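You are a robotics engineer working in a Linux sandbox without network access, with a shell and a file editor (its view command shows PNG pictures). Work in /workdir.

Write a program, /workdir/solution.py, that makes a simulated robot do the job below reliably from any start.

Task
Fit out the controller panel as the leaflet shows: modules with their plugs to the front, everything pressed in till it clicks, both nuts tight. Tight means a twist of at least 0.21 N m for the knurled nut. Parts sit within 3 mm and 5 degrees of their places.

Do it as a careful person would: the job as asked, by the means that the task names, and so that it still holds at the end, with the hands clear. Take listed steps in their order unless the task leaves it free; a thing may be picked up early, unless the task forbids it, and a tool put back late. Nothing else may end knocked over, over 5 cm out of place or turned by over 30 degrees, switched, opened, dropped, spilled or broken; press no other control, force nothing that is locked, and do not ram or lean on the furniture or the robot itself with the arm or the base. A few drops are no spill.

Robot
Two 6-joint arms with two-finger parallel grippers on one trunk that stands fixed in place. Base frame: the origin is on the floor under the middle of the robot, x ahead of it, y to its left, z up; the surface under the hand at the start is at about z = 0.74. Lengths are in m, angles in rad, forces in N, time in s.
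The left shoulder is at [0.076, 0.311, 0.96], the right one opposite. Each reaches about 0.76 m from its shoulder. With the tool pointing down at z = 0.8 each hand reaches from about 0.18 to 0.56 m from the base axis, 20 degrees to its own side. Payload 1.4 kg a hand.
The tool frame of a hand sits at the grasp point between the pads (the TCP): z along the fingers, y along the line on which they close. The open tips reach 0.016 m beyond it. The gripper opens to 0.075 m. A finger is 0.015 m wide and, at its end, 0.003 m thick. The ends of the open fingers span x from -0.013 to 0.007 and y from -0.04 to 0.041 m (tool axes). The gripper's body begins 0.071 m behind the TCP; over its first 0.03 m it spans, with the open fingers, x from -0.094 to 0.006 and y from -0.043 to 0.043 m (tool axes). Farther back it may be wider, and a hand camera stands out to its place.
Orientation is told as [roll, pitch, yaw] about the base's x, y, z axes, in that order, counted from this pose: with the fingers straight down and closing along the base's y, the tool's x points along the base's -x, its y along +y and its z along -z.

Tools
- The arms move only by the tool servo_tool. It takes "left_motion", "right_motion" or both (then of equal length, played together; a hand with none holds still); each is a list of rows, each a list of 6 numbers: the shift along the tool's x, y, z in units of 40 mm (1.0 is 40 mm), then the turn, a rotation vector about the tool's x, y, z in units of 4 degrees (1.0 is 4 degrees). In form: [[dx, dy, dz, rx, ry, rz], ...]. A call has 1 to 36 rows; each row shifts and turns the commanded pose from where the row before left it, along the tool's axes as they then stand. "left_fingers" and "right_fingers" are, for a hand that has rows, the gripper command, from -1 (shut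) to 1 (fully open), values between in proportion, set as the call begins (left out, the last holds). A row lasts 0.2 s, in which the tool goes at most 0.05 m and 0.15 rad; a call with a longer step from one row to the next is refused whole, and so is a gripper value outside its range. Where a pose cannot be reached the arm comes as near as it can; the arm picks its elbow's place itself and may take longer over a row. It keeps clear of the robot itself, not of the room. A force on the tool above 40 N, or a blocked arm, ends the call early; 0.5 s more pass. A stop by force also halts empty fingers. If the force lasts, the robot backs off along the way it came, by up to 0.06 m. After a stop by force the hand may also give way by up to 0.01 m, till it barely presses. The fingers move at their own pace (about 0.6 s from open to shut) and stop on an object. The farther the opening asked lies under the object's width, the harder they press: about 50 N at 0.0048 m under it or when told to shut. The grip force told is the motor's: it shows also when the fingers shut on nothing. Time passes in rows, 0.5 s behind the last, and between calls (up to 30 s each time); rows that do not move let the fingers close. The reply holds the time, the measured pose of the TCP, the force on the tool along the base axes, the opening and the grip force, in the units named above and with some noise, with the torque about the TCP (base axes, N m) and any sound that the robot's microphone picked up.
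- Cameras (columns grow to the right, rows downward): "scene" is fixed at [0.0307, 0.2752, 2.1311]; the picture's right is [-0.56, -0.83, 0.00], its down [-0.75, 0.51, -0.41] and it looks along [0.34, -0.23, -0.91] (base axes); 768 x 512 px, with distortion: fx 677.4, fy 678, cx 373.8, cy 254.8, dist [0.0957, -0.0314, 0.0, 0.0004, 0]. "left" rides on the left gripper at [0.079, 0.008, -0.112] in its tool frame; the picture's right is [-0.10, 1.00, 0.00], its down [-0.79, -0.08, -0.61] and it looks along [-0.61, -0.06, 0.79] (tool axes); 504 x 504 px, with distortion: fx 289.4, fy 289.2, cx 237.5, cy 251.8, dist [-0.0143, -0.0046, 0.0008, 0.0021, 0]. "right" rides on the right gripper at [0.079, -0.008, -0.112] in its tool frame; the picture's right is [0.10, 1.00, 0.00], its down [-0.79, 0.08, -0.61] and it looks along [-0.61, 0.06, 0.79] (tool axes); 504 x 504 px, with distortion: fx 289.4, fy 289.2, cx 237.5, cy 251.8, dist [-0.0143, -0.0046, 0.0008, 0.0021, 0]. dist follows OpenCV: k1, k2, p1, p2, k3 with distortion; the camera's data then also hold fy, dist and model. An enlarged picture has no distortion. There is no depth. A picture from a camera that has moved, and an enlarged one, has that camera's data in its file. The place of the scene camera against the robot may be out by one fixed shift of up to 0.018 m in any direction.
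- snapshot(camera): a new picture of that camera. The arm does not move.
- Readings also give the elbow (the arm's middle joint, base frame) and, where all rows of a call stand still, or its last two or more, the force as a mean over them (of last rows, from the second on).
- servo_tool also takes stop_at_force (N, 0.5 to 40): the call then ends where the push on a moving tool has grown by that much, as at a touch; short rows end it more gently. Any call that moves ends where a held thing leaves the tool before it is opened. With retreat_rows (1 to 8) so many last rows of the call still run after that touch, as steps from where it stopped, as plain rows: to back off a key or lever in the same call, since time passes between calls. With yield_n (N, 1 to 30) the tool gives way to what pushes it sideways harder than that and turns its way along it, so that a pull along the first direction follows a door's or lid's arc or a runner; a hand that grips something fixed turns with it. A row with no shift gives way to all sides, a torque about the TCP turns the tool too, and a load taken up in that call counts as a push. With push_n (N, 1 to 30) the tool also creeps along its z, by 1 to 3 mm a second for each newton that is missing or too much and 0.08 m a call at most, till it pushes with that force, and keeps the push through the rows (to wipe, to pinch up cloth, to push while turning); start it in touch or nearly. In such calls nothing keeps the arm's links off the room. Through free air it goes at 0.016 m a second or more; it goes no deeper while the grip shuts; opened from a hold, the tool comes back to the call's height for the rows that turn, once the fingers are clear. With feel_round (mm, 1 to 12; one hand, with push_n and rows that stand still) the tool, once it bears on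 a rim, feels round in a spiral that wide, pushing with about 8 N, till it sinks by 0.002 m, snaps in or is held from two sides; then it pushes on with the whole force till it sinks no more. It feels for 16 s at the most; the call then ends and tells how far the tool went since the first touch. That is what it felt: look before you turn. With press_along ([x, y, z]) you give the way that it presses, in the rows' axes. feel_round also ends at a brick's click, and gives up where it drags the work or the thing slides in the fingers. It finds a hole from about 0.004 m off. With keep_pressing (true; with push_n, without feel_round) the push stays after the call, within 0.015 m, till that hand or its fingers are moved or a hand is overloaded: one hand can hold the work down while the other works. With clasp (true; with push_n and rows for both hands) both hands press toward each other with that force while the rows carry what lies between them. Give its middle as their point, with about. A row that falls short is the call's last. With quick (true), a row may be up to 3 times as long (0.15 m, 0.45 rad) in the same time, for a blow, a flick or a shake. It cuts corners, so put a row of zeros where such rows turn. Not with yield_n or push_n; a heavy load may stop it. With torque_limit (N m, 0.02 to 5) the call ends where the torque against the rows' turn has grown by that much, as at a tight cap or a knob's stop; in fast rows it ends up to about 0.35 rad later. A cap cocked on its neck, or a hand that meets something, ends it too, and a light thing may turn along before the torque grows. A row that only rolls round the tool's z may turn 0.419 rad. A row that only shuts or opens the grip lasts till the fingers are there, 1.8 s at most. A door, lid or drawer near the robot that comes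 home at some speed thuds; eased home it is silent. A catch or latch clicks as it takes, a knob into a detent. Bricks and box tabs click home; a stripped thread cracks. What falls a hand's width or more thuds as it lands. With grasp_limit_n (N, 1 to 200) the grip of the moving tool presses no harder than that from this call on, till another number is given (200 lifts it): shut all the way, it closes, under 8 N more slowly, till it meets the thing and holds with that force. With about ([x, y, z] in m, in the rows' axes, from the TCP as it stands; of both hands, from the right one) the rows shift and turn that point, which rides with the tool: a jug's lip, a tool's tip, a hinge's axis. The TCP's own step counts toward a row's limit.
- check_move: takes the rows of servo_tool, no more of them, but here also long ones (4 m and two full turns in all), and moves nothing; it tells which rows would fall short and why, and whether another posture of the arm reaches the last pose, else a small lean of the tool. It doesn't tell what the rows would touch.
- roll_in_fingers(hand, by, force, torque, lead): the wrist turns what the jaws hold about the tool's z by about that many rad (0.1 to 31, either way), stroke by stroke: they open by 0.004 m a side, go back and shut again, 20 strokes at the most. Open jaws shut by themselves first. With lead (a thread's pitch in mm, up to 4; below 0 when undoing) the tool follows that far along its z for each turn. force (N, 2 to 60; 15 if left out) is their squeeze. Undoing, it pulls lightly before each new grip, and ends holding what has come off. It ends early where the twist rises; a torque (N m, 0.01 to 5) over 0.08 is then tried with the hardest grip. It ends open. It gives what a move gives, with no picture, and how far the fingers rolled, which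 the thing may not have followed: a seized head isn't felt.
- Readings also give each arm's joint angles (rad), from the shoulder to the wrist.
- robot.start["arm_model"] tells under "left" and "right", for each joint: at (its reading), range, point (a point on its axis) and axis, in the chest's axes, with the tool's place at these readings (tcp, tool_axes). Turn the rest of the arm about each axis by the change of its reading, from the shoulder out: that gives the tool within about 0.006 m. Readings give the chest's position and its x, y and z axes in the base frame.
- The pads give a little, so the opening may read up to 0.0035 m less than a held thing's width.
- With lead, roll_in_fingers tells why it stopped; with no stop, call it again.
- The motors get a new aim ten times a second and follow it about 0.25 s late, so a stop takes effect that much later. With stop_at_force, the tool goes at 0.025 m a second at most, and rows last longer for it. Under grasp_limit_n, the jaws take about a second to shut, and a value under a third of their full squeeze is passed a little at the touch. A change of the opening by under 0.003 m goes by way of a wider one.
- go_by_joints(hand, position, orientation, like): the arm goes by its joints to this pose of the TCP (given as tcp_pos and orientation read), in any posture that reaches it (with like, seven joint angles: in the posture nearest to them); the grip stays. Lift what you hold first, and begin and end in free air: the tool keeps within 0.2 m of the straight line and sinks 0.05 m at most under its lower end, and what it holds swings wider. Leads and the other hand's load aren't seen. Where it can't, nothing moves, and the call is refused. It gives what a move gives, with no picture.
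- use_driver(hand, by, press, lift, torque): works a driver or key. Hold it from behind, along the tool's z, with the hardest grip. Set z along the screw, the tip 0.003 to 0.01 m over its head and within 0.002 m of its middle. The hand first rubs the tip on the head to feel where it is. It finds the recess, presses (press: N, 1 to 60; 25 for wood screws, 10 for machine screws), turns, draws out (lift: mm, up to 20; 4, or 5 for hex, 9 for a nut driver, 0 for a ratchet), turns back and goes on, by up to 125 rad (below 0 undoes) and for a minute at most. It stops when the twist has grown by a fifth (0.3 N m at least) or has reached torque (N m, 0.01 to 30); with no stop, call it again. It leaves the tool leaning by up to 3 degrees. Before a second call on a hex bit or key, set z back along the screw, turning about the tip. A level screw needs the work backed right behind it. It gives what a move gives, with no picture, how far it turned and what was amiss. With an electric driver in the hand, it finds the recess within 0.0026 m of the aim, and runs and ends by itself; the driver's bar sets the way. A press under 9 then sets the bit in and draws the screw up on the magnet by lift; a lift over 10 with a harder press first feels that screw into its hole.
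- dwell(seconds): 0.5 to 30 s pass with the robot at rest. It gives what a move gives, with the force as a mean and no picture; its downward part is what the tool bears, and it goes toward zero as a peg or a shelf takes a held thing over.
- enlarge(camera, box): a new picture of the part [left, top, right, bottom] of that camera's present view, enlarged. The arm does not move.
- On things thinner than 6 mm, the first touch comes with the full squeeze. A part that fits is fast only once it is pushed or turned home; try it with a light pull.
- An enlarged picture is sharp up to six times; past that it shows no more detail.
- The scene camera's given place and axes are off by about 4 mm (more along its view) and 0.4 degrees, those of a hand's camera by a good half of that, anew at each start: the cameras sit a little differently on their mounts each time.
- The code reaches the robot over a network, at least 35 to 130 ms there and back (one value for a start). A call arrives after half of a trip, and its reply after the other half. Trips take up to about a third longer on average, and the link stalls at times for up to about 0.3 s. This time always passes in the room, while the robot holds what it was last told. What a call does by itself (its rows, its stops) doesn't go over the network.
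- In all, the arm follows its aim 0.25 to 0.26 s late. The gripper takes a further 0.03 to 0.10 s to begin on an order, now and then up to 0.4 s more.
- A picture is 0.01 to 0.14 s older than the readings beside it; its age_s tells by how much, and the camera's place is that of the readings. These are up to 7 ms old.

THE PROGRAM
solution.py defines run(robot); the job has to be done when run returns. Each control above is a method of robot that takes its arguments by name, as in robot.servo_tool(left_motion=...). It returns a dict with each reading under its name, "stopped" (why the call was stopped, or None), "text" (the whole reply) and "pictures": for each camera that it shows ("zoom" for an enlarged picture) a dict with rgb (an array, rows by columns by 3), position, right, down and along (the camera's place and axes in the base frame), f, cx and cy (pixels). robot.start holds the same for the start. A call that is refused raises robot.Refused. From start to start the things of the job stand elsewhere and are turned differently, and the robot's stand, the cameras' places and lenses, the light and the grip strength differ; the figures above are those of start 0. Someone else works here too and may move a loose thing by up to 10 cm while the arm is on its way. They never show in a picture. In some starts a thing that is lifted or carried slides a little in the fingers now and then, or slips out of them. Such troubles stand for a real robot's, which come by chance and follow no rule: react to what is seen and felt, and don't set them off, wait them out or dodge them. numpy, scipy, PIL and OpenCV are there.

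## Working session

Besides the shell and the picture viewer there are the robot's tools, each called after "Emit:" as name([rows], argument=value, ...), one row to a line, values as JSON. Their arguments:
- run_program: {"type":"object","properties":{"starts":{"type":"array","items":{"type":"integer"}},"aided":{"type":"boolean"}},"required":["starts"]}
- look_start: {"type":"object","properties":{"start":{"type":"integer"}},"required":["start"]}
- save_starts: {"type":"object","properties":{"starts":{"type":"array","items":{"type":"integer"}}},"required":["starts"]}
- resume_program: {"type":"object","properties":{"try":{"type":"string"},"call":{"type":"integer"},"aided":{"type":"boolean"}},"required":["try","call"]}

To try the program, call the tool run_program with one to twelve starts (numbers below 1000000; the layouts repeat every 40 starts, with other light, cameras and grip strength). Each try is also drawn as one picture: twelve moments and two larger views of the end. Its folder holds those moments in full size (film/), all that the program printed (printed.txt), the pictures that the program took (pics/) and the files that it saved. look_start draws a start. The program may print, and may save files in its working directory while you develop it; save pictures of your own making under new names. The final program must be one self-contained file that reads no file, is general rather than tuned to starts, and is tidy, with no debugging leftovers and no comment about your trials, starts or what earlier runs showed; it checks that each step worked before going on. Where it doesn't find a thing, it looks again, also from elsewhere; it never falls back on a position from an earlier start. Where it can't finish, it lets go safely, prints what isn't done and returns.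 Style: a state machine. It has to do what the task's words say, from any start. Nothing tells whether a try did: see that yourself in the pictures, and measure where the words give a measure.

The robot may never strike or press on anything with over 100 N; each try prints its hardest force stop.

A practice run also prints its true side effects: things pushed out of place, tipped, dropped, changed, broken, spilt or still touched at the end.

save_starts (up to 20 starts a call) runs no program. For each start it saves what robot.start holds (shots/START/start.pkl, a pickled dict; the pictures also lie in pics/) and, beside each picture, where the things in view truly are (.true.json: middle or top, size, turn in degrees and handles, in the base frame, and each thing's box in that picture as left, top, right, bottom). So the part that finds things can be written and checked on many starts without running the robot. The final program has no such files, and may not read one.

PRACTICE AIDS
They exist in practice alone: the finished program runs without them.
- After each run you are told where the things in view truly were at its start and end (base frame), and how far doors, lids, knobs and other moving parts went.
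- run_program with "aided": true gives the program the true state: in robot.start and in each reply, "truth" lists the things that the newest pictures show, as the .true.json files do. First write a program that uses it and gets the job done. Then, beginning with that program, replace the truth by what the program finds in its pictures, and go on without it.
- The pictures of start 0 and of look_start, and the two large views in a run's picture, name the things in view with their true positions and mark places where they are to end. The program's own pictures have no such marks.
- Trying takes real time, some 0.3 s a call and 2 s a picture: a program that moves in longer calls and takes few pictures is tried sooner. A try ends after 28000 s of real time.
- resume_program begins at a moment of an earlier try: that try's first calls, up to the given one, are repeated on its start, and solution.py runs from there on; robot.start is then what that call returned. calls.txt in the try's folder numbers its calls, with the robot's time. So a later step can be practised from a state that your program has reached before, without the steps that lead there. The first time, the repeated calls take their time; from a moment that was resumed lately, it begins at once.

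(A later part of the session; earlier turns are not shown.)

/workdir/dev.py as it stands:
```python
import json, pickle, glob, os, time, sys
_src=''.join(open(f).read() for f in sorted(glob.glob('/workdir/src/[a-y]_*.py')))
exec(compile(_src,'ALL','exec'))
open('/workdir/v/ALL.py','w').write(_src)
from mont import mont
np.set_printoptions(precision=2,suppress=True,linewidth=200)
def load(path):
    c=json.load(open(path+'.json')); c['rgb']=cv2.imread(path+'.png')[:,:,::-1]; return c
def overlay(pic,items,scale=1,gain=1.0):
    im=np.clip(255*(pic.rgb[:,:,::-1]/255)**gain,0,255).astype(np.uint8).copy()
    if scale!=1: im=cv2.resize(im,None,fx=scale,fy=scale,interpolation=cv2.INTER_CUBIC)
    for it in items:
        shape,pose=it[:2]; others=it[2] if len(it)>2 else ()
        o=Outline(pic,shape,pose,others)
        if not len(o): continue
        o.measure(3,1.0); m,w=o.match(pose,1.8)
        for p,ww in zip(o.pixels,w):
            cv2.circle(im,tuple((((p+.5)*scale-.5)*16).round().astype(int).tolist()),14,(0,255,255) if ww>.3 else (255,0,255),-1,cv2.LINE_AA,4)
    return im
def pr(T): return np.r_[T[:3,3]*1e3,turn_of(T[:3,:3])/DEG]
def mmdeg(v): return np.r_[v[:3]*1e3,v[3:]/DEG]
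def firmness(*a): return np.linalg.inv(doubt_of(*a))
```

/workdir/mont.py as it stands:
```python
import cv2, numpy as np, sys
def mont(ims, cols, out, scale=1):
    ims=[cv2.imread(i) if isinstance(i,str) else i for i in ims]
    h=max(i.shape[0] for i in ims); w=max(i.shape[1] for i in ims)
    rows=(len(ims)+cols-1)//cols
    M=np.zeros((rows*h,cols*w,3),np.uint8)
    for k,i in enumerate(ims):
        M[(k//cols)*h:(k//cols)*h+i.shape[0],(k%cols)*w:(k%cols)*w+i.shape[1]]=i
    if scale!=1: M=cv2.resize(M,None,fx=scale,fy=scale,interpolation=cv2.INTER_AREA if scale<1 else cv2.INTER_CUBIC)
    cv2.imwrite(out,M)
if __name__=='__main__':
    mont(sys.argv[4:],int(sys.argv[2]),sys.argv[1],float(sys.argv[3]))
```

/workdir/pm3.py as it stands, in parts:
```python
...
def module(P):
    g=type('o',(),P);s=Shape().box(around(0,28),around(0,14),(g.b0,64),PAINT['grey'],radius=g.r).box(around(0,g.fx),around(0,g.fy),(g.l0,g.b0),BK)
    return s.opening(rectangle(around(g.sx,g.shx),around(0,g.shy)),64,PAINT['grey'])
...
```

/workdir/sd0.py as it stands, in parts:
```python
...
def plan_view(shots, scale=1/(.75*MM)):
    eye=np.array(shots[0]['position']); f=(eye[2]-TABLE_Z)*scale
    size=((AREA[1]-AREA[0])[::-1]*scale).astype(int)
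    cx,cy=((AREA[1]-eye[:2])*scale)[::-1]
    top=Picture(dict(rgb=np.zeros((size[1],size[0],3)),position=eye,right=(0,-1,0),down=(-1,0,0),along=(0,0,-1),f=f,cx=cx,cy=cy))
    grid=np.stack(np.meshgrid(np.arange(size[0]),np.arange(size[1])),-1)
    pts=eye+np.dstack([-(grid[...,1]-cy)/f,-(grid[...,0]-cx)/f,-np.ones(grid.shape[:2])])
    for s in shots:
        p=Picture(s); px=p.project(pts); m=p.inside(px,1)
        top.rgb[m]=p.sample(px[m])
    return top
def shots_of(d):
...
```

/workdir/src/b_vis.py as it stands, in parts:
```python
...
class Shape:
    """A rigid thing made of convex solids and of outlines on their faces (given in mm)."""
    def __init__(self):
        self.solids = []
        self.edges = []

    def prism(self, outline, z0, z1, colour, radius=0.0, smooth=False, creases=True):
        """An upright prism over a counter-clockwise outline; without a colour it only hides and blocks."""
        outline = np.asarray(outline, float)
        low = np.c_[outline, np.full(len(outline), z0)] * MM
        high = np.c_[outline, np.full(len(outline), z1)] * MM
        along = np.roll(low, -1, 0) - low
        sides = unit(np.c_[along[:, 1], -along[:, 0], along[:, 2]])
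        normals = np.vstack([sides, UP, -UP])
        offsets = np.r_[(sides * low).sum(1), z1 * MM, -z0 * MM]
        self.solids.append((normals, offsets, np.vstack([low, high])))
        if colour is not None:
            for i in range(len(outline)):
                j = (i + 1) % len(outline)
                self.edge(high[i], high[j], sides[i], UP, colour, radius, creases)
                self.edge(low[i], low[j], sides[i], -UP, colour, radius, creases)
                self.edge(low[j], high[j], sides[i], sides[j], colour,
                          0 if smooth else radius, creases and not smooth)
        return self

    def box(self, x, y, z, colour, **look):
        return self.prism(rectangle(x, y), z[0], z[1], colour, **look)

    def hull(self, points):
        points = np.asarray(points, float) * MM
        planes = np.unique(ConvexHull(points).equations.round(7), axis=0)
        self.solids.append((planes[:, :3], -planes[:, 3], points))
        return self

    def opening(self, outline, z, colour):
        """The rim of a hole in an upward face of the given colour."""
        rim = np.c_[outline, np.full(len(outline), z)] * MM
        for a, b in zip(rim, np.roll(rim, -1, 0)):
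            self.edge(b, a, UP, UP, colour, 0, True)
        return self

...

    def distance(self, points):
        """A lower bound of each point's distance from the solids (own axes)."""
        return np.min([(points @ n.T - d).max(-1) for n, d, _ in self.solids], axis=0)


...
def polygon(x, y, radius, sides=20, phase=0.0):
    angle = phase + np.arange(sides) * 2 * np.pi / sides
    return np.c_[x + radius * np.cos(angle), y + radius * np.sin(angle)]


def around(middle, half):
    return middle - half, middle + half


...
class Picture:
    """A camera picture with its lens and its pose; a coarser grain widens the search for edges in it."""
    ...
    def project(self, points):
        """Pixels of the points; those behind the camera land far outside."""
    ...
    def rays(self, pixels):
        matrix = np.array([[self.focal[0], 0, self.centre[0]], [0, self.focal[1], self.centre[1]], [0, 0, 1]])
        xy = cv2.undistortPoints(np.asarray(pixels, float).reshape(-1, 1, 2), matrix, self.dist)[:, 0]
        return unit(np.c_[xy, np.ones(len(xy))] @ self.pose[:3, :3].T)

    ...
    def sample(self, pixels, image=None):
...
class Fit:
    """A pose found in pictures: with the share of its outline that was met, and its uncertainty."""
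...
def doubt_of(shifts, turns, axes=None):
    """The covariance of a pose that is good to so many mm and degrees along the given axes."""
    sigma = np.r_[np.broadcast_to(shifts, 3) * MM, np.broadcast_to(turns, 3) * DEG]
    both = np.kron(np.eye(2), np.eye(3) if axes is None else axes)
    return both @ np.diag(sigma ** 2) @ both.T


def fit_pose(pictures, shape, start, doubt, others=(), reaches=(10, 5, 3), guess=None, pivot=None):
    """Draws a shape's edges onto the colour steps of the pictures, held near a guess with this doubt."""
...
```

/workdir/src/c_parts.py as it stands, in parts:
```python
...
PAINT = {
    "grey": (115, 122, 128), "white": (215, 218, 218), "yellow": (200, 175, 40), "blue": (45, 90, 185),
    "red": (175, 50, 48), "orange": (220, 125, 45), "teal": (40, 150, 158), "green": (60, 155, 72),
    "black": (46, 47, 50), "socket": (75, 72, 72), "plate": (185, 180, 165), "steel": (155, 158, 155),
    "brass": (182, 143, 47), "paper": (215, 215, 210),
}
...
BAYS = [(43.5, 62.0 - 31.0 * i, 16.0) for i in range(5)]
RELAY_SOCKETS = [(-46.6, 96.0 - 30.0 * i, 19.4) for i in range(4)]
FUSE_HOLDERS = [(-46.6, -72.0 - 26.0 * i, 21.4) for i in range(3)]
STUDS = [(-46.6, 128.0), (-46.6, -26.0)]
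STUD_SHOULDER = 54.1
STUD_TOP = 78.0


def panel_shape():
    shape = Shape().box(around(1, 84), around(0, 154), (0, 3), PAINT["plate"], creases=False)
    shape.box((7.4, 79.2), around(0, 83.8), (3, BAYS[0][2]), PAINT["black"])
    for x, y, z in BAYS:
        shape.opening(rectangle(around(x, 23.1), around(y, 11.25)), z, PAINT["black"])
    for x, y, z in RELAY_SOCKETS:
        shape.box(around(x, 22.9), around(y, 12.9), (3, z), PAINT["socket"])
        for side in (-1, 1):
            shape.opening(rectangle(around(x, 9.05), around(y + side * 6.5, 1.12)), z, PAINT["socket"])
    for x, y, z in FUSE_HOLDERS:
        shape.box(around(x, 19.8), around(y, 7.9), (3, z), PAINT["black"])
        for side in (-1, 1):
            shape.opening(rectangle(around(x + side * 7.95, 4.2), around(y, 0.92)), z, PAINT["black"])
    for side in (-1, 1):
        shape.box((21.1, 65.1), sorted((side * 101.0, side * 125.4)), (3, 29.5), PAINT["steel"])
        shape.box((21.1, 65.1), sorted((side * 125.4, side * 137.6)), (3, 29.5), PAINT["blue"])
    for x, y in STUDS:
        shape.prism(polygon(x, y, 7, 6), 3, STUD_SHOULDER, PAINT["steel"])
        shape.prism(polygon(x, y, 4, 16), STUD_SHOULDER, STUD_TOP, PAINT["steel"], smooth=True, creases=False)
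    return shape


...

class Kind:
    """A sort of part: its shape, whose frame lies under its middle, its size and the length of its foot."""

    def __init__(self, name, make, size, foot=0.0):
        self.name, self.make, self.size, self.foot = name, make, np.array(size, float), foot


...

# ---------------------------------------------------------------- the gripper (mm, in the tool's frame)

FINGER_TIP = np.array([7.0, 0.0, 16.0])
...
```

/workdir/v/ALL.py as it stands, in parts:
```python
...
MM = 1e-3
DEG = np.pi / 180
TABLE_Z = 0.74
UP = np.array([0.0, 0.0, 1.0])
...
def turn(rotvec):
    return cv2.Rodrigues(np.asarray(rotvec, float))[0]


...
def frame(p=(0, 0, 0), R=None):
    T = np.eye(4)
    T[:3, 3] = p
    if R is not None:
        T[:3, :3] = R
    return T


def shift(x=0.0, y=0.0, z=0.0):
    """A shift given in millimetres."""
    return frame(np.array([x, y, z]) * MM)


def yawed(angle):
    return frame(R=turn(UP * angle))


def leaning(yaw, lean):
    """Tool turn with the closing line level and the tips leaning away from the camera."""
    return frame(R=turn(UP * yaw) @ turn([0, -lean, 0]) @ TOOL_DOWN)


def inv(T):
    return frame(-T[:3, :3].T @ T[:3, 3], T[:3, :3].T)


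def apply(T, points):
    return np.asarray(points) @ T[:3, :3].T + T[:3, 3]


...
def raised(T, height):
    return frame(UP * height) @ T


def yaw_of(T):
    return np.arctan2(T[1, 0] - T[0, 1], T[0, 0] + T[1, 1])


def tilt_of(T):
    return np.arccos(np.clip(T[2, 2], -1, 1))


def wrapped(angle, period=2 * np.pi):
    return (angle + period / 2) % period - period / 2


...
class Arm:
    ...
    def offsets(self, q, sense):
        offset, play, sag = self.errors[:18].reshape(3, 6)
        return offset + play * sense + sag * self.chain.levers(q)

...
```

View /workdir/v/a.png

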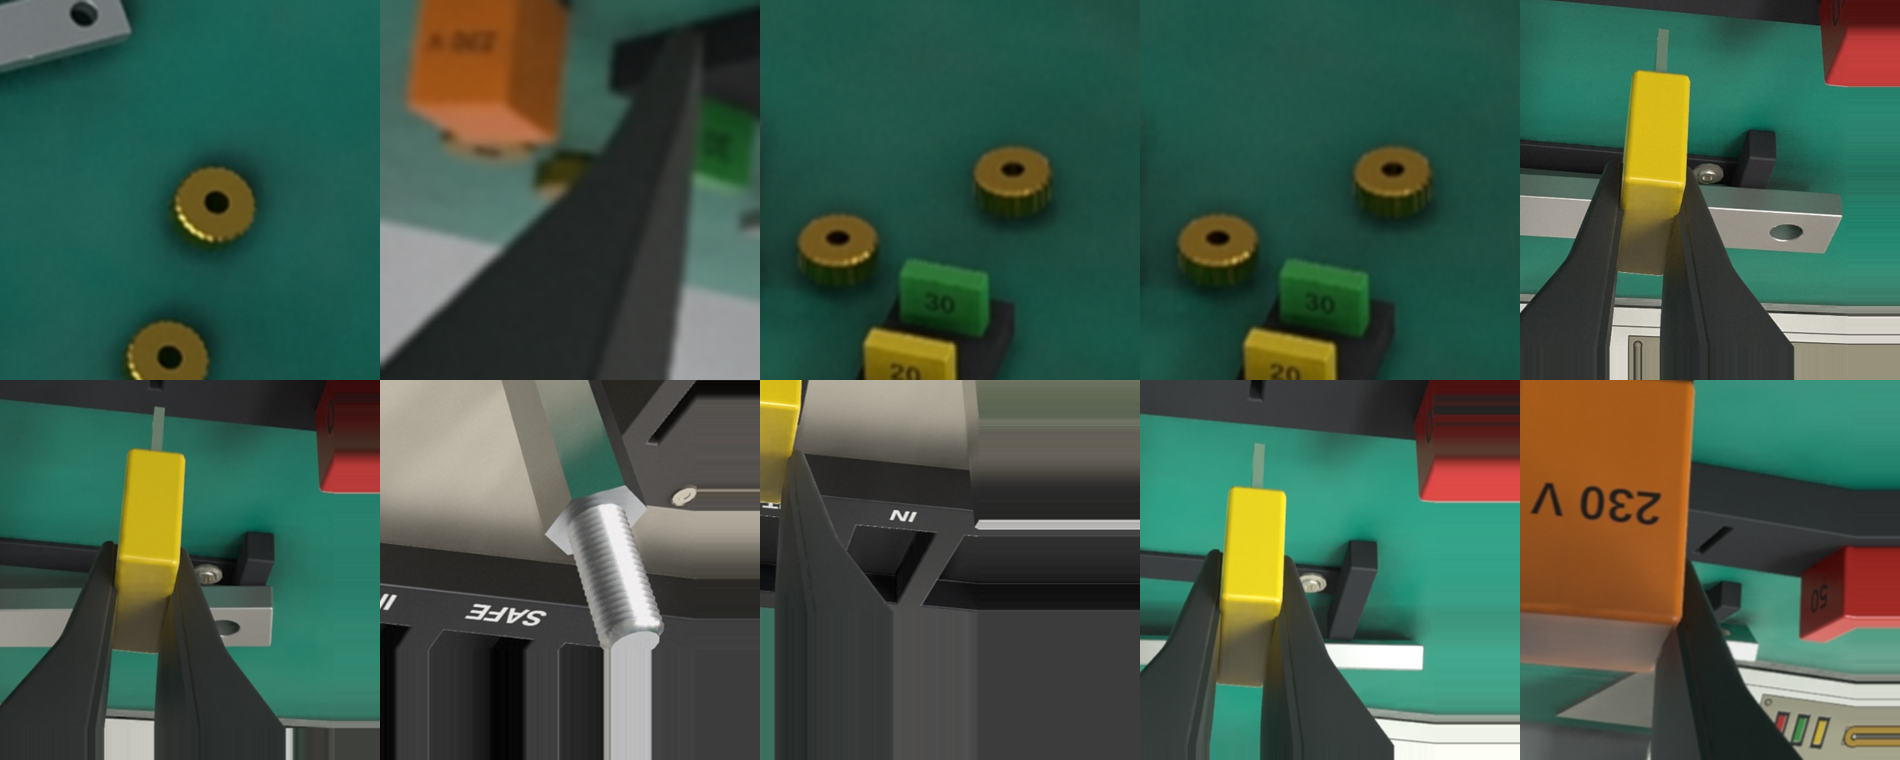

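```bash
cd /workdir && python - <<'E'
import re
s=open('src/b_vis.py').read()
s=s.replace("""        self.solids = []
        self.edges = []
""","""        self.solids = []
        self.paints = []
        self.edges = []
""")
s=s.replace("""        self.solids.append((normals, offsets, np.vstack([low, high])))
        if colour""","""        self.solids.append((normals, offsets, np.vstack([low, high])))
        self.paints.append(colour)
        if colour""")
s=s.replace("""        self.solids.append((planes[:, :3], -planes[:, 3], points))
""","""        self.solids.append((planes[:, :3], -planes[:, 3], points))
        self.paints.append(None)
""")
open('src/b_vis.py','w').write(s)
s=open('src/c_parts.py').read()
a=s.index('class Kind:'); b=s.index('# ---------------------------------------------------------------- the gripper')
new='''def bar_shape(paint):
    shape = Shape().box(around(0, 91), around(0, 11), (0, 8), paint, radius=0.5)
    for side in (-1, 1):
        shape.opening(polygon(side * BAR_HOLE, 0, 4.6, 12), 8, paint)
    return shape


def nut_shape(paint):
    shape = Shape().prism(polygon(0, 0, 14, 24), 0, 12, paint, smooth=True)
    return shape.opening(polygon(0, 0, 4, 12), 12, paint)


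def rack_shape(length, height):
    return Shape().box(around(0, 20), around(0, length / 2), (0, height), PAINT["black"])


def rest_shape():
    shape = Shape().box(around(0, 6), around(0, 41), (0, 3), PAINT["black"])
    for side in (-1, 1):
        shape.box(around(0, 20), around(side * 45, 4), (0, 10), PAINT["black"])
    return shape


class Kind:
    """A sort of part: its shape, whose frame lies under its middle, its size and the length of its foot."""

    def __init__(self, name, make, size, foot=0.0, period=np.pi):
        self.name, self.make, self.size, self.foot, self.period = name, make, np.array(size, float), foot, period


MODULE = Kind("module", module_shape, (56, 28, 64), 10, 2 * np.pi)
PLUG = Kind("plug", plug_shape, (24, 18, 22), 6)
RELAY = Kind("relay", relay_shape, (28, 22, 40), 6)
FUSE = Kind("fuse", fuse_shape, (29, 9, 32), 11)
BAR = Kind("bar", bar_shape, (182, 22, 8))
NUT = Kind("nut", nut_shape, (28, 28, 12), period=0.0)


def grip_on(kind, lean, ahead, depth):
    """The tool's pose in an upright part's frame, with the fingertips so many mm under its top."""
    turned = leaning(0, lean)
    return shift(ahead, 0, kind.size[2] - depth) @ shift(*-apply(turned, FINGER_TIP)) @ turned


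class Thing:
    """Something on the table, with its pose and the doubt about that pose as far as they are known."""

    def __init__(self, name, shape, loose=True):
        self.name, self.shape, self.loose = name, shape, loose
        self.pose = self.doubt = None

    def lies(self, pose, doubt):
        self.pose, self.doubt = pose, doubt
        return self


class Part(Thing):
    """A part to be fitted, with the thing that it goes onto and its seat in that thing's frame."""

    def __init__(self, kind, colour, host, x, y, rim, yaw=0.0):
        super().__init__(f"{colour} {kind.name}", kind.make(PAINT[colour]))
        self.kind, self.colour, self.host = kind, colour, host
        self.seat = shift(x, y, rim - kind.foot) @ yawed(yaw)
        self.done = False

    @property
    def goal(self):
        return self.host.pose @ self.seat


def parts_list(panel):
    """The parts in the leaflet's order."""
    modules = [Part(MODULE, colour, panel, *bay)
               for colour, bay in zip(("grey", "white", "yellow", "blue", "red"), BAYS)]
    plugs = [Part(PLUG, module.colour, module, -12.3, 0, MODULE.size[2]) for module in modules]
    relays = [Part(RELAY, colour, panel, *socket)
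              for colour, socket in zip(("orange", "teal", "teal", "orange"), RELAY_SOCKETS)]
    fuses = [Part(FUSE, colour, panel, *holder) for colour, holder in zip(("yellow", "green", "red"), FUSE_HOLDERS)]
    bar = Part(BAR, "steel", panel, *np.mean(STUDS, 0), STUD_SHOULDER, np.pi / 2)
    nuts = [Part(NUT, "brass", panel, *stud, STUD_SHOULDER + BAR.size[2]) for stud in STUDS]
    return modules + plugs + relays + fuses + [bar] + nuts


'''
s=s[:a]+new+s[b:]
s=s.replace("STUD_TOP = 78.0\n","STUD_TOP = 78.0\nBAR_HOLE = 77.0\n")
open('src/c_parts.py','w').write(s)
E
cat > src/f_find.py <<'E'


# ---------------------------------------------------------------- searching the table

WORK_AREA = np.array([[0.17, -0.62], [0.92, 0.62]])
MAT_HUE = 165.0
HUES = {"red": (1, 15), "orange": (26, 10), "yellow": (49, 14), "green": (128, 20), "teal": (186, 11),
        "blue": (221, 20), "mat": (MAT_HUE, 12)}
TINTS = ["dark", "pale", *HUES]


def ramp(x, low, high):
    return np.clip((x - low) / (high - low), 0, 1)


def tints(rgb, mat_hue=MAT_HUE, mat_level=110.0):
    """How much each pixel looks like each tint, judged against the mat's hue and brightness."""
    hue, vivid, value = np.moveaxis(cv2.cvtColor(np.asarray(rgb, np.float32), cv2.COLOR_RGB2HSV), -1, 0)
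    hue = hue - (mat_hue - MAT_HUE) * ramp(np.abs(hue - mat_hue), 60, 30)
    level = value / mat_level
    vivid = ramp(vivid, 0.3, 0.45) * ramp(level, 0.15, 0.3)
    maps = [(1 - vivid) * ramp(level, 0.95, 0.65), (1 - vivid) * ramp(level, 0.5, 0.75)]
    maps += [vivid / (1 + (wrapped(hue - middle, 360) / width) ** 6) for middle, width in HUES.values()]
    return np.array(maps, np.float32)


@functools.lru_cache(maxsize=None)
def tint_of(colour):
    return int(tints([[colour]]).argmax())


class Overview(Picture):
    """Pictures taken from one spot, redrawn as one view straight down on the work area."""

    def __init__(self, pictures, pixel=0.8 * MM):
        eye = pictures[0].eye
        columns, rows = ((WORK_AREA[1] - WORK_AREA[0]) / pixel).astype(int)[::-1]
        cy, cx = (WORK_AREA[1] - eye[:2]) / pixel
        super().__init__({"rgb": np.zeros((rows, columns, 3)), "position": eye, "right": (0, -1, 0), "down": (-1, 0, 0),
                          "along": (0, 0, -1), "f": (eye[2] - TABLE_Z) / pixel, "cx": cx, "cy": cy})
        grid = np.mgrid[:rows, :columns].transpose(1, 2, 0)
        points = np.dstack([WORK_AREA[1] - grid * pixel, np.full((rows, columns), TABLE_Z)]).astype(np.float32)
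        shown = np.zeros((rows, columns), bool)
        for picture in pictures:
            pixels = picture.project(points)
            inside = picture.inside(pixels, 1)
            colours = picture.sample(pixels[inside])
            both = shown[inside]
            self.rgb[inside] = colours * (self.rgb[inside][both].mean() / colours[both].mean() if both.any() else 1)
            shown |= inside
        small = cv2.resize(self.rgb, (columns // 2, rows // 2), interpolation=cv2.INTER_AREA)
        hue, vivid, value = np.moveaxis(cv2.cvtColor(small, cv2.COLOR_RGB2HSV), -1, 0)
        mat = (vivid > 0.4) & (np.abs(hue - MAT_HUE) < 22) & (value > 20)
        if not mat.any():
            mat = value > 0
        near = cv2.GaussianBlur(np.dstack([value * mat, mat]).astype(np.float32), (0, 0), 30)
        self.level = (near[..., 0] + 0.02 * np.median(value[mat])) / (near[..., 1] + 0.02)
        self.tints = tints(small, np.median(hue[mat]), self.level) * shown[:rows // 2 * 2:2, :columns // 2 * 2:2]

    def cells(self, points):
        """Where the points lie in the maps of the tints."""
        return self.project(points) / 2 - 0.25

    def point_at(self, cell, height):
        ray = self.rays(2 * np.asarray(cell, float) + 0.5)[0]
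        return self.eye + ray * (TABLE_Z + height - self.eye[2]) / ray[2]

    def draw(self, bodies, corner=(0, 0), size=None):
        """The tint that the shapes would show in each cell, or -1."""
        drawing = np.full(self.tints.shape[1:] if size is None else size[::-1], -1, np.int8)
        solids = [(apply(pose, solid[2]), paint) for shape, pose in bodies
                  for solid, paint in zip(shape.solids, shape.paints) if paint is not None]
        for points, paint in sorted(solids, key=lambda solid: solid[0][:, 2].max()):
            hull = cv2.convexHull(np.round((self.cells(points).clip(-2000, 2000) - corner) * 8).astype(np.int32))
            cv2.fillConvexPoly(drawing, hull, tint_of(paint), cv2.LINE_8, 3)
        return drawing


def resting_poses(thing):
    """The ways in which a thing can lie on the table, as poses around the spot under its middle."""
    kind = getattr(thing, "kind", None)
    attitudes = [((0, 0, 0), kind.period if kind else 2 * np.pi)]
    if kind in (MODULE, PLUG, RELAY, FUSE):
        attitudes += [((np.pi / 2, 0, 0), 2 * np.pi), ((0, np.pi / 2, 0), 2 * np.pi)]
    step = min(20 * DEG, 14 * MM / np.linalg.norm(thing.shape.corners[:, :2], axis=1).max())
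    poses = []
    for rotvec, period in attitudes:
        corners = thing.shape.corners @ turn(rotvec).T
        lying = frame(-np.r_[(corners.min(0) + corners.max(0))[:2] / 2, corners[:, 2].min()], turn(rotvec))
        poses += [yawed(yaw) @ lying for yaw in np.linspace(0, period, max(1, round(period / step)), endpoint=False)]
    return poses


def likely_poses(view, thing, known, count=5):
    """The poses at which the thing would best explain those colours that no known thing explains."""
    shape = thing.shape
    main = tint_of(shape.paints[0])
    explained = view.draw([(other.shape, other.pose) for other in known])
    free = {tint: view.tints[tint] * (1 - cv2.dilate((explained == tint).astype(np.uint8), np.ones((3, 3))))
            for tint in {tint_of(paint) for paint in shape.paints if paint is not None}}
    extent = np.sort(np.ptp(shape.corners, axis=0))
    cell = 2 * (view.eye[2] - TABLE_Z) / view.focal[0]
    blobs = np.subtract(*(cv2.GaussianBlur(free[main], (0, 0), extent[1] / cell * k) for k in (0.3, 0.8)))
    peaks = np.argwhere((blobs == ndimage.maximum_filter(blobs, int(extent[1] / cell))) & (blobs > 0.06))
    peaks = sorted(peaks, key=lambda peak: -blobs[tuple(peak)])
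    leeway = int(0.5 * extent[2] / cell) + 4
    border = int(1.5 * extent[2] / cell) + 2 * leeway
    free = {tint: np.pad(values, border) for tint, values in free.items()}
    found = []
    for peak in peaks[:24]:
        best = []
        for resting in resting_poses(thing):
            height = apply(resting, shape.corners)[:, 2].max()
            spot = view.point_at(peak[::-1], 0.6 * height)
            pose = frame((*spot[:2], TABLE_Z)) @ resting
            cells = view.cells(apply(pose, shape.corners))
            corner, size = cells.min(0).astype(int) - 4, np.ptp(cells, axis=0).astype(int) + 10
            left, top = corner - leeway + border
            right, bottom = corner + size + leeway + border
            if min(left, top) < 0 or right > free[main].shape[1] or bottom > free[main].shape[0]:
                continue
            stamp = view.draw([(shape, pose)], corner, size)
            area = (stamp >= 0).sum()
            ring = cv2.dilate((stamp >= 0).astype(np.uint8), np.ones((7, 7))) > (stamp >= 0)
            score = sum(cv2.matchTemplate(values[top:bottom, left:right],
                                          np.float32((stamp == tint) / area - (tint == main) * ring / ring.sum()),
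                                          cv2.TM_CCORR) for tint, values in free.items())
            _, fill, _, slide = cv2.minMaxLoc(score)
            moved = view.point_at(peak[::-1] + slide - leeway, 0.6 * height) - spot
            best.append((fill, frame(moved) @ pose))
        found += sorted(best, key=lambda entry: -entry[0])[:3]
    return [entry for entry in sorted(found, key=lambda entry: -entry[0])[:count] if entry[0] > 0.3]
E
cat > sd1.py <<'E'
from dev import *
from sd0 import shots_of
def view_of(d):
    S=shots_of(d); return Overview([Picture(s) for s in S])
if __name__=='__main__':
    ims=[]
    COL=np.array([(0,0,0),(200,200,200),(0,0,255),(0,128,255),(0,255,255),(0,255,0),(255,255,0),(255,0,0),(40,70,0)],np.float32)
    for d in sys.argv[1:]:
        t=time.time(); v=view_of(d); t1=time.time()
        im=(np.tensordot(v.tints,COL,(0,0))+np.clip(1-v.tints.sum(0),0,1)[...,None]*np.array([120,0,120])).clip(0,255).astype(np.uint8)
        P=Thing('panel',panel_shape(),False); L=likely_poses(v,P,[]); print(d,round(t1-t,1),round(time.time()-t1,1),[(round(f,2),pr(T)[[0,1,5]].round()) for f,T in L[:2]])
        ims.append(im[40:400])
    cv2.imwrite('v/a.png',np.vstack([np.hstack(ims[i:i+2]) for i in range(0,len(ims),2)]))
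E
python sd1.py runs/008_start5 runs/007_start3 runs/008_start0 shots/13 shots/12 shots/17
```

```text
runs/008_start5 1.6 4.1 [(0.69, array([585.,  28.,   0.])), (0.58, array([578.,  33.,  -5.]))]
runs/007_start3 1.5 5.5 [(0.85, array([565.,  38.,   0.])), (0.76, array([565.,  44.,   0.]))]
runs/008_start0 2.1 4.8 [(0.79, array([566.,  28.,   0.])), (0.61, array([559.,  28.,  -5.]))]
shots/13 0.5 6.1 [(0.67, array([553.,  33.,   0.])), (0.67, array([553.,  27.,   0.]))]
shots/12 0.5 6.7 [(0.46, array([568.,  48.,   0.])), (0.44, array([563.,  45.,   5.]))]
shots/17 0.5 5.3 [(0.44, array([330.,  76.,  -5.])), (0.43, array([329.,  73.,  -9.]))]
```

View /workdir/v/a.png

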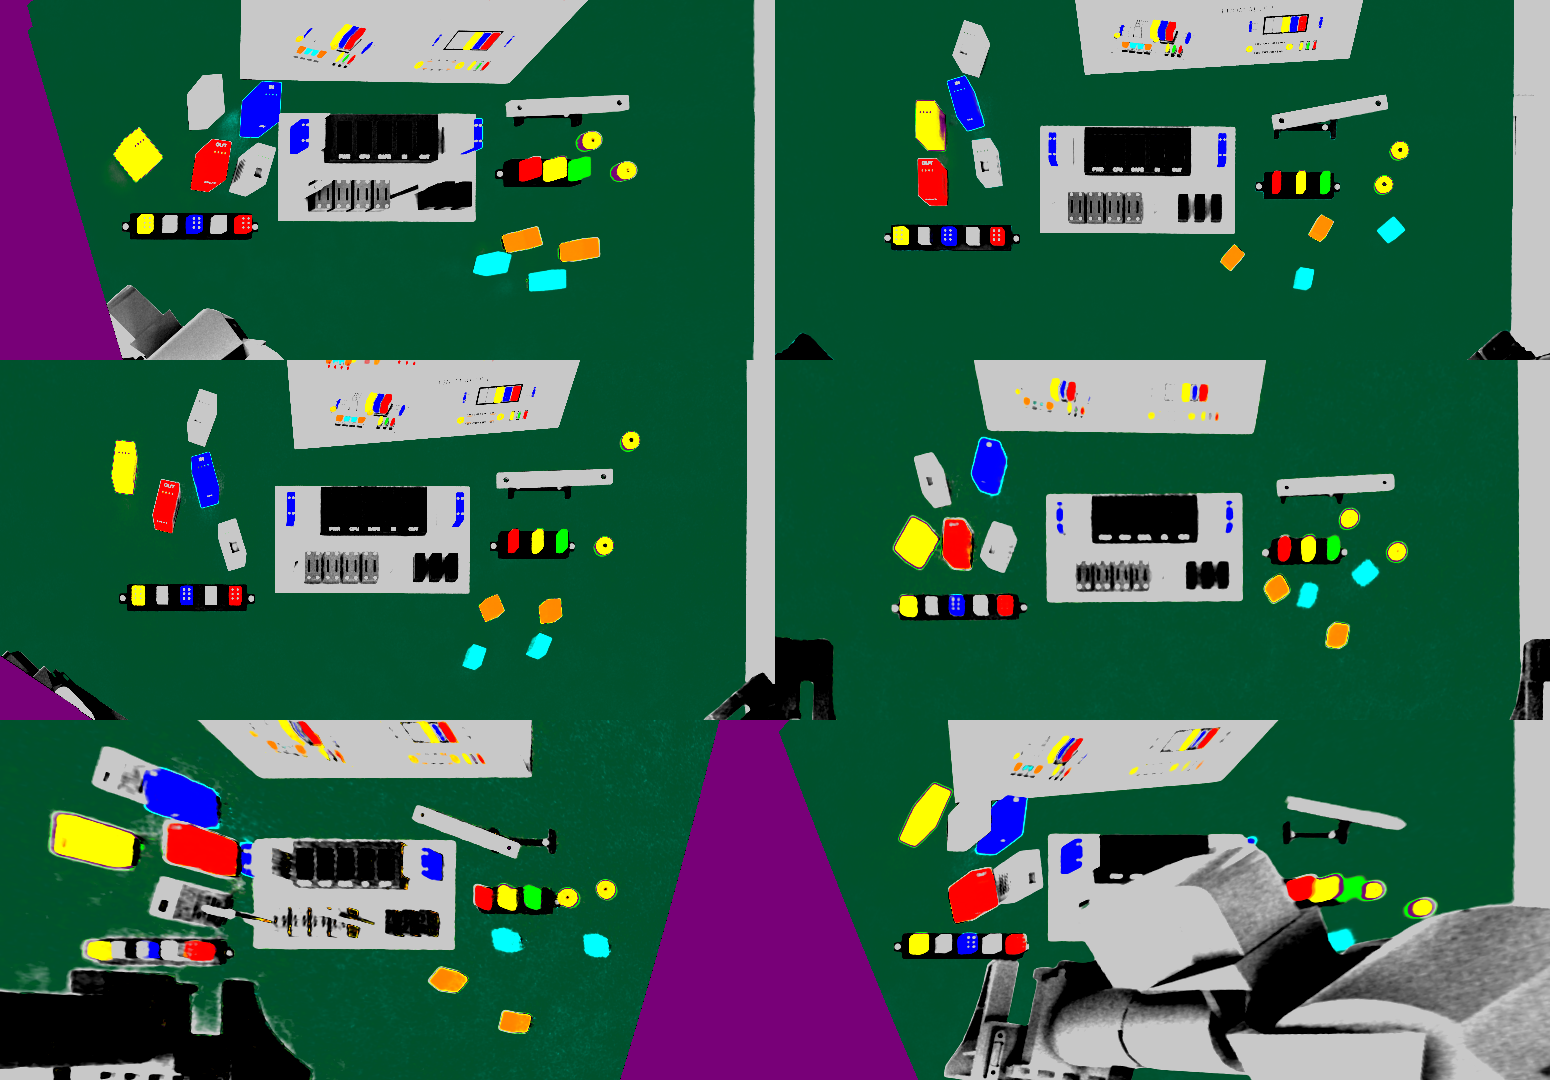

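```bash
cd /workdir && python - <<'E'
s=open('src/f_find.py').read()
a=s.index('def resting_poses')
s=s[:a]+'''def resting_poses(thing):
    """The ways in which a thing can lie on the table, as poses around the spot under its first solid."""
    attitudes = [((0, 0, 0), thing.kind.period if isinstance(thing, Part) else 2 * np.pi)]
    if isinstance(thing, Part) and thing.kind.foot:
        attitudes += [((np.pi / 2, 0, 0), 2 * np.pi), ((0, np.pi / 2, 0), 2 * np.pi)]
    step = min(20 * DEG, 14 * MM / np.linalg.norm(thing.shape.corners[:, :2], axis=1).max())
    poses = []
    for rotvec, period in attitudes:
        middle = turn(rotvec) @ thing.shape.solids[0][2].mean(0)
        lying = frame(-np.r_[middle[:2], (thing.shape.corners @ turn(rotvec).T)[:, 2].min()], turn(rotvec))
        poses += [yawed(yaw) @ lying for yaw in np.linspace(0, period, max(1, round(period / step)), endpoint=False)]
    return poses


def likely_poses(view, thing, known):
    """Blob by blob, the poses at which the thing would best explain the colours that no known thing explains."""
    shape = thing.shape
    explained = view.draw([(other.shape, other.pose) for other in known])
    free = {tint: view.tints[tint] * (1 - cv2.dilate((explained == tint).astype(np.uint8), np.ones((3, 3))))
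            for tint in dict.fromkeys(tint_of(paint) for paint in shape.paints if paint is not None)}
    _, width, length = np.sort(np.ptp(shape.solids[0][2], axis=0)) / view.cell
    main = next(iter(free.values()))
    blobs = cv2.GaussianBlur(main, (0, 0), 0.3 * width) - cv2.GaussianBlur(main, (0, 0), 0.8 * width)
    peaks = np.argwhere((blobs == ndimage.maximum_filter(blobs, int(width))) & (blobs > 0.06))
    leeway = int(0.5 * length - 0.25 * width) + 4
    border = int(2 * np.ptp(shape.corners, axis=0).max() / view.cell) + 2 * leeway
    free = {tint: np.pad(values, border) for tint, values in free.items()}
    for peak in sorted(peaks, key=lambda peak: -blobs[tuple(peak)])[:16]:
        found = []
        for resting in resting_poses(thing):
            height = apply(resting, shape.solids[0][2])[:, 2].mean()
            spot = view.point_at(peak[::-1], height)
            pose = frame((*spot[:2], TABLE_Z)) @ resting
            cells = view.cells(apply(pose, shape.corners))
            corner, size = cells.min(0).astype(int) - 4, np.ptp(cells, axis=0).astype(int) + 10
            if size.max() + leeway > border:
                continue
            (left, top), (right, bottom) = corner - leeway + border, corner + size + leeway + border
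            stamp = view.draw([(shape, pose)], corner, size)
            ring = cv2.dilate((stamp >= 0).astype(np.uint8), np.ones((7, 7))) > (stamp >= 0)
            score = sum(cv2.matchTemplate(values[top:bottom, left:right],
                                          np.float32((stamp == tint) / (stamp >= 0).sum() - 0.8 * ring / ring.sum()),
                                          cv2.TM_CCORR) for tint, values in free.items())
            _, fill, _, slide = cv2.minMaxLoc(score)
            found.append((fill, frame(view.point_at(peak[::-1] + slide - leeway, height) - spot) @ pose))
        yield [entry for entry in sorted(found, key=lambda entry: -entry[0])[:4] if entry[0] > 0.25]


def supported(thing, pose, known):
    """A resting pose lifted onto what lies under it, with the doubt that is left about its height and tilt."""
    if not isinstance(thing, Part):
        return pose, doubt_of((8, 8, 0.3), (0.2, 0.2, 6))
    if thing.kind is BAR:
        return raised(pose, 5 * MM), doubt_of((10, 8, 5), (15, 3, 6), pose[:3, :3])
    middle = apply(pose, thing.shape.corners.mean(0))
    for other in known:
        top = other.shape.top_under(apply(inv(other.pose), middle))
        if not other.loose and top > 0:
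            if other.name == f"{thing.kind.name} rack" and tilt_of(pose) < 0.1:
                return raised(pose, top - thing.kind.foot * MM), doubt_of((8, 8, 0.5), (0.7, 0.7, 8))
            return raised(pose, top), doubt_of((8, 8, 5), (12, 12, 12))
    return pose, doubt_of((8, 8, 0.5), (0.7, 0.7, 12))


def search(view, thing, known):
    """Looks for a thing all over a view; gives the best fit, with its score lowered where colours don't fit."""
    others = [(other.shape, other.pose, -0.5 * MM) for other in known]
    best = Fit(None)
    for poses in likely_poses(view, thing, known):
        for fill, pose in poses:
            pose, doubt = supported(thing, pose, known)
            pose = frame(view.point_at(view.cells(pose[:3, 3] * (1, 1, 0) + UP * TABLE_Z), pose[2, 3] - TABLE_Z)
                         - pose[:3, 3]) @ pose if tilt_of(pose) < 0.1 else pose
            fit = fit_pose([view], thing.shape, pose, doubt, others, (7, 4, 3))
            fit.score *= min(1.0, 0.4 + fill) * (0.8 + 0.2 * fill) * view.shade_fits(thing, fit.pose)
            fit.fill = fill
            best = fit if fit.score > best.score else best
        if best.score > 0.8:
            break
    return best
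'''
s=s.replace('''    def cells(self, points):''','''    def lightness(self, thing, pose):
        """How bright the top of a thing's first solid is against the mat."""
        corners = apply(pose, thing.shape.solids[0][2])
        top = corners[np.argsort(-corners[:, 2])[:4]]
        points = (top.mean(0) + np.linspace(0.3, 0.85, 4)[:, None, None] * (top - top.mean(0))).reshape(-1, 3)
        return np.median(self.sample(self.project(points)).max(1) / self.sample(self.cells(points), self.level))

    def shade_fits(self, thing, pose):
        return 1.0

    def cells(self, points):''')
s=s.replace("""        grid = np.mgrid""","""        self.cell = 2 * pixel
        grid = np.mgrid""")
open('src/f_find.py','w').write(s)
s=open('src/b_vis.py').read()
s=s.replace('''    def distance(self, points):''','''    def top_under(self, point):
        """The height of the highest upright solid under or over a point (own axes), or 0."""
        return max([0.0] + [corners[:, 2].max() for normals, offsets, corners in self.solids
                            if (normals[:-2] @ point < offsets[:-2]).all()])

    def distance(self, points):''')
open('src/b_vis.py','w').write(s)
s=open('src/c_parts.py').read()
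s=s.replace('''    shape = Shape().box(around(1, 84), around(0, 154), (0, 3), PAINT["plate"], creases=False)
    shape.box((7.4, 79.2), around(0, 83.8), (3, BAYS[0][2]), PAINT["black"])
''','''    shape = Shape().box((7.4, 79.2), around(0, 83.8), (3, BAYS[0][2]), PAINT["black"])
    shape.box(around(1, 84), around(0, 154), (0, 3), PAINT["plate"], creases=False)
''')
open('src/c_parts.py','w').write(s)
E
cat > sd2.py <<'E'
from sd1 import *
def survey(v,verbose=True):
    panel=Thing('panel',panel_shape(),False); t=time.time()
    f=search(v,panel,[]); out=[f'panel {f.score:.2f}']
    if f.score<.3: return [],out
    g=fit_pose([v],panel.shape,f.pose,doubt_of((10,10,12),(.5,.5,1)),(),(7,4,3,3))
    flat=frame((*g.pose[:2,3],TABLE_Z))@yawed(yaw_of(g.pose)); v.pose=flat@inv(g.pose)@v.pose; panel.lies(flat,None); out.append(f'{g.score:.2f} {pr(g.pose).round(1)} {time.time()-t:.0f}s')
    parts=parts_list(panel); known=[panel]
    fix=[Thing('plug rack',rack_shape(192,9),False),Thing('fuse rack',rack_shape(114,14),False)]
    order=[parts[i] for i in (2,3,4,1,0)]+fix+[parts[17]]+parts[10:17]+[parts[i] for i in (7,8,9,6,5)]+parts[18:]+[Thing('rest',rest_shape(),False)]
    for th in order:
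        f=search(v,th,known); th.score=f.score
        if f.score>.3: th.pose=f.pose; known.append(th)
        out.append(f'{th.name[:2]+th.name.split()[-1][:2]} {f.score:.2f}/{getattr(f,"fill",0):.2f}'+(f' L{v.lightness(th,f.pose):.2f}' if f.pose is not None and th.name[:4] in('grey','whit') else '')+(' LYING' if f.pose is not None and tilt_of(f.pose)>.7 else ''))
    out.append(f'{time.time()-t:.0f}s')
    return known,out
if __name__=='__main__':
    ims=[]
    for d in sys.argv[1:]:
        v=view_of(d); known,out=survey(v); print(d,' | '.join(out))
        im=overlay(v,[(k.shape,k.pose) for k in known],1,.7)[100:760,130:1400]
        for k in known: cv2.putText(im,f'{k.name[:2]}{k.name.split()[-1][:2]} {yaw_of(k.pose)/DEG:.0f}',tuple((v.project(k.pose[:3,3])-(150,80)).astype(int).tolist()),0,.5,(255,255,255),1,cv2.LINE_AA)
        ims.append(im)
    cv2.imwrite('v/a.png',np.vstack(ims))
E
python sd2.py runs/008_start5 runs/007_start3 shots/12
```

```text
runs/008_start5 panel 0.85 | 0.94 [583.   25.1 747.8  -0.2  -0.1  -0.2] 2s | yemo 0.84/0.93 | blmo 0.87/0.91 | remo 0.80/0.80 | whmo 0.83/0.92 L2.27 | grmo 0.95/0.84 L1.70 | plra 0.63/0.51 | fura 0.43/0.38 | stba 0.94/0.82 | orre 0.80/0.85 | tere 0.76/0.86 | tere 0.74/0.86 | orre 0.69/0.86 | yefu 0.97/0.93 | grfu 0.96/0.92 | refu 0.94/0.91 | yepl 0.90/0.86 | blpl 0.92/0.85 | repl 0.95/0.91 | whpl 0.95/0.86 L1.38 | grpl 0.97/0.98 L2.15 | brnu 0.65/0.55 | brnu 0.63/0.54 | rere 0.54/0.36 | 10s
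runs/007_start3 panel 0.87 | 0.91 [564.5  39.9 746.    0.1  -0.1  -0.3] 1s | yemo 0.84/0.77 | blmo 0.96/0.85 | remo 0.97/0.85 | whmo 0.97/0.92 L1.94 | grmo 0.96/0.79 L1.71 | plra 0.77/0.54 | fura 0.75/0.58 | stba 0.94/0.79 | orre 0.69/0.81 | tere 0.69/0.86 | tere 0.60/0.81 | orre 0.66/0.71 | yefu 0.96/0.92 | grfu 0.97/0.94 | refu 0.96/0.98 | yepl 0.97/0.84 | blpl 0.96/0.79 | repl 0.97/0.83 | whpl 0.95/0.88 L2.08 | grpl 0.95/0.76 L1.35 | brnu 0.72/0.65 | brnu 0.71/0.63 | rere 0.73/0.51 | 9s
shots/12 panel 0.47 | 0.76 [572.2  39.7 750.    0.4  -0.1  -0.4] 12s | yemo 0.48/0.71 | blmo 0.55/0.79 | remo 0.52/0.79 | whmo 0.48/0.60 L0.79 LYING | grmo 0.33/0.43 L0.80 LYING | plra 0.50/0.53 | fura 0.53/0.58 | stba 0.84/0.82 | orre 0.77/0.77 | tere 0.69/0.81 | tere 0.67/0.78 | orre 0.72/0.77 | yefu 0.86/0.86 | grfu 0.86/0.78 | refu 0.76/0.89 | yepl 0.61/0.68 LYING | blpl 0.00/0.00 | repl 0.29/0.39 LYING | whpl 0.35/0.33 L0.63 LYING | grpl 0.43/0.33 L0.60 | brnu 0.74/0.69 | brnu 0.38/0.73 | rere 0.64/0.45 | 28s
```

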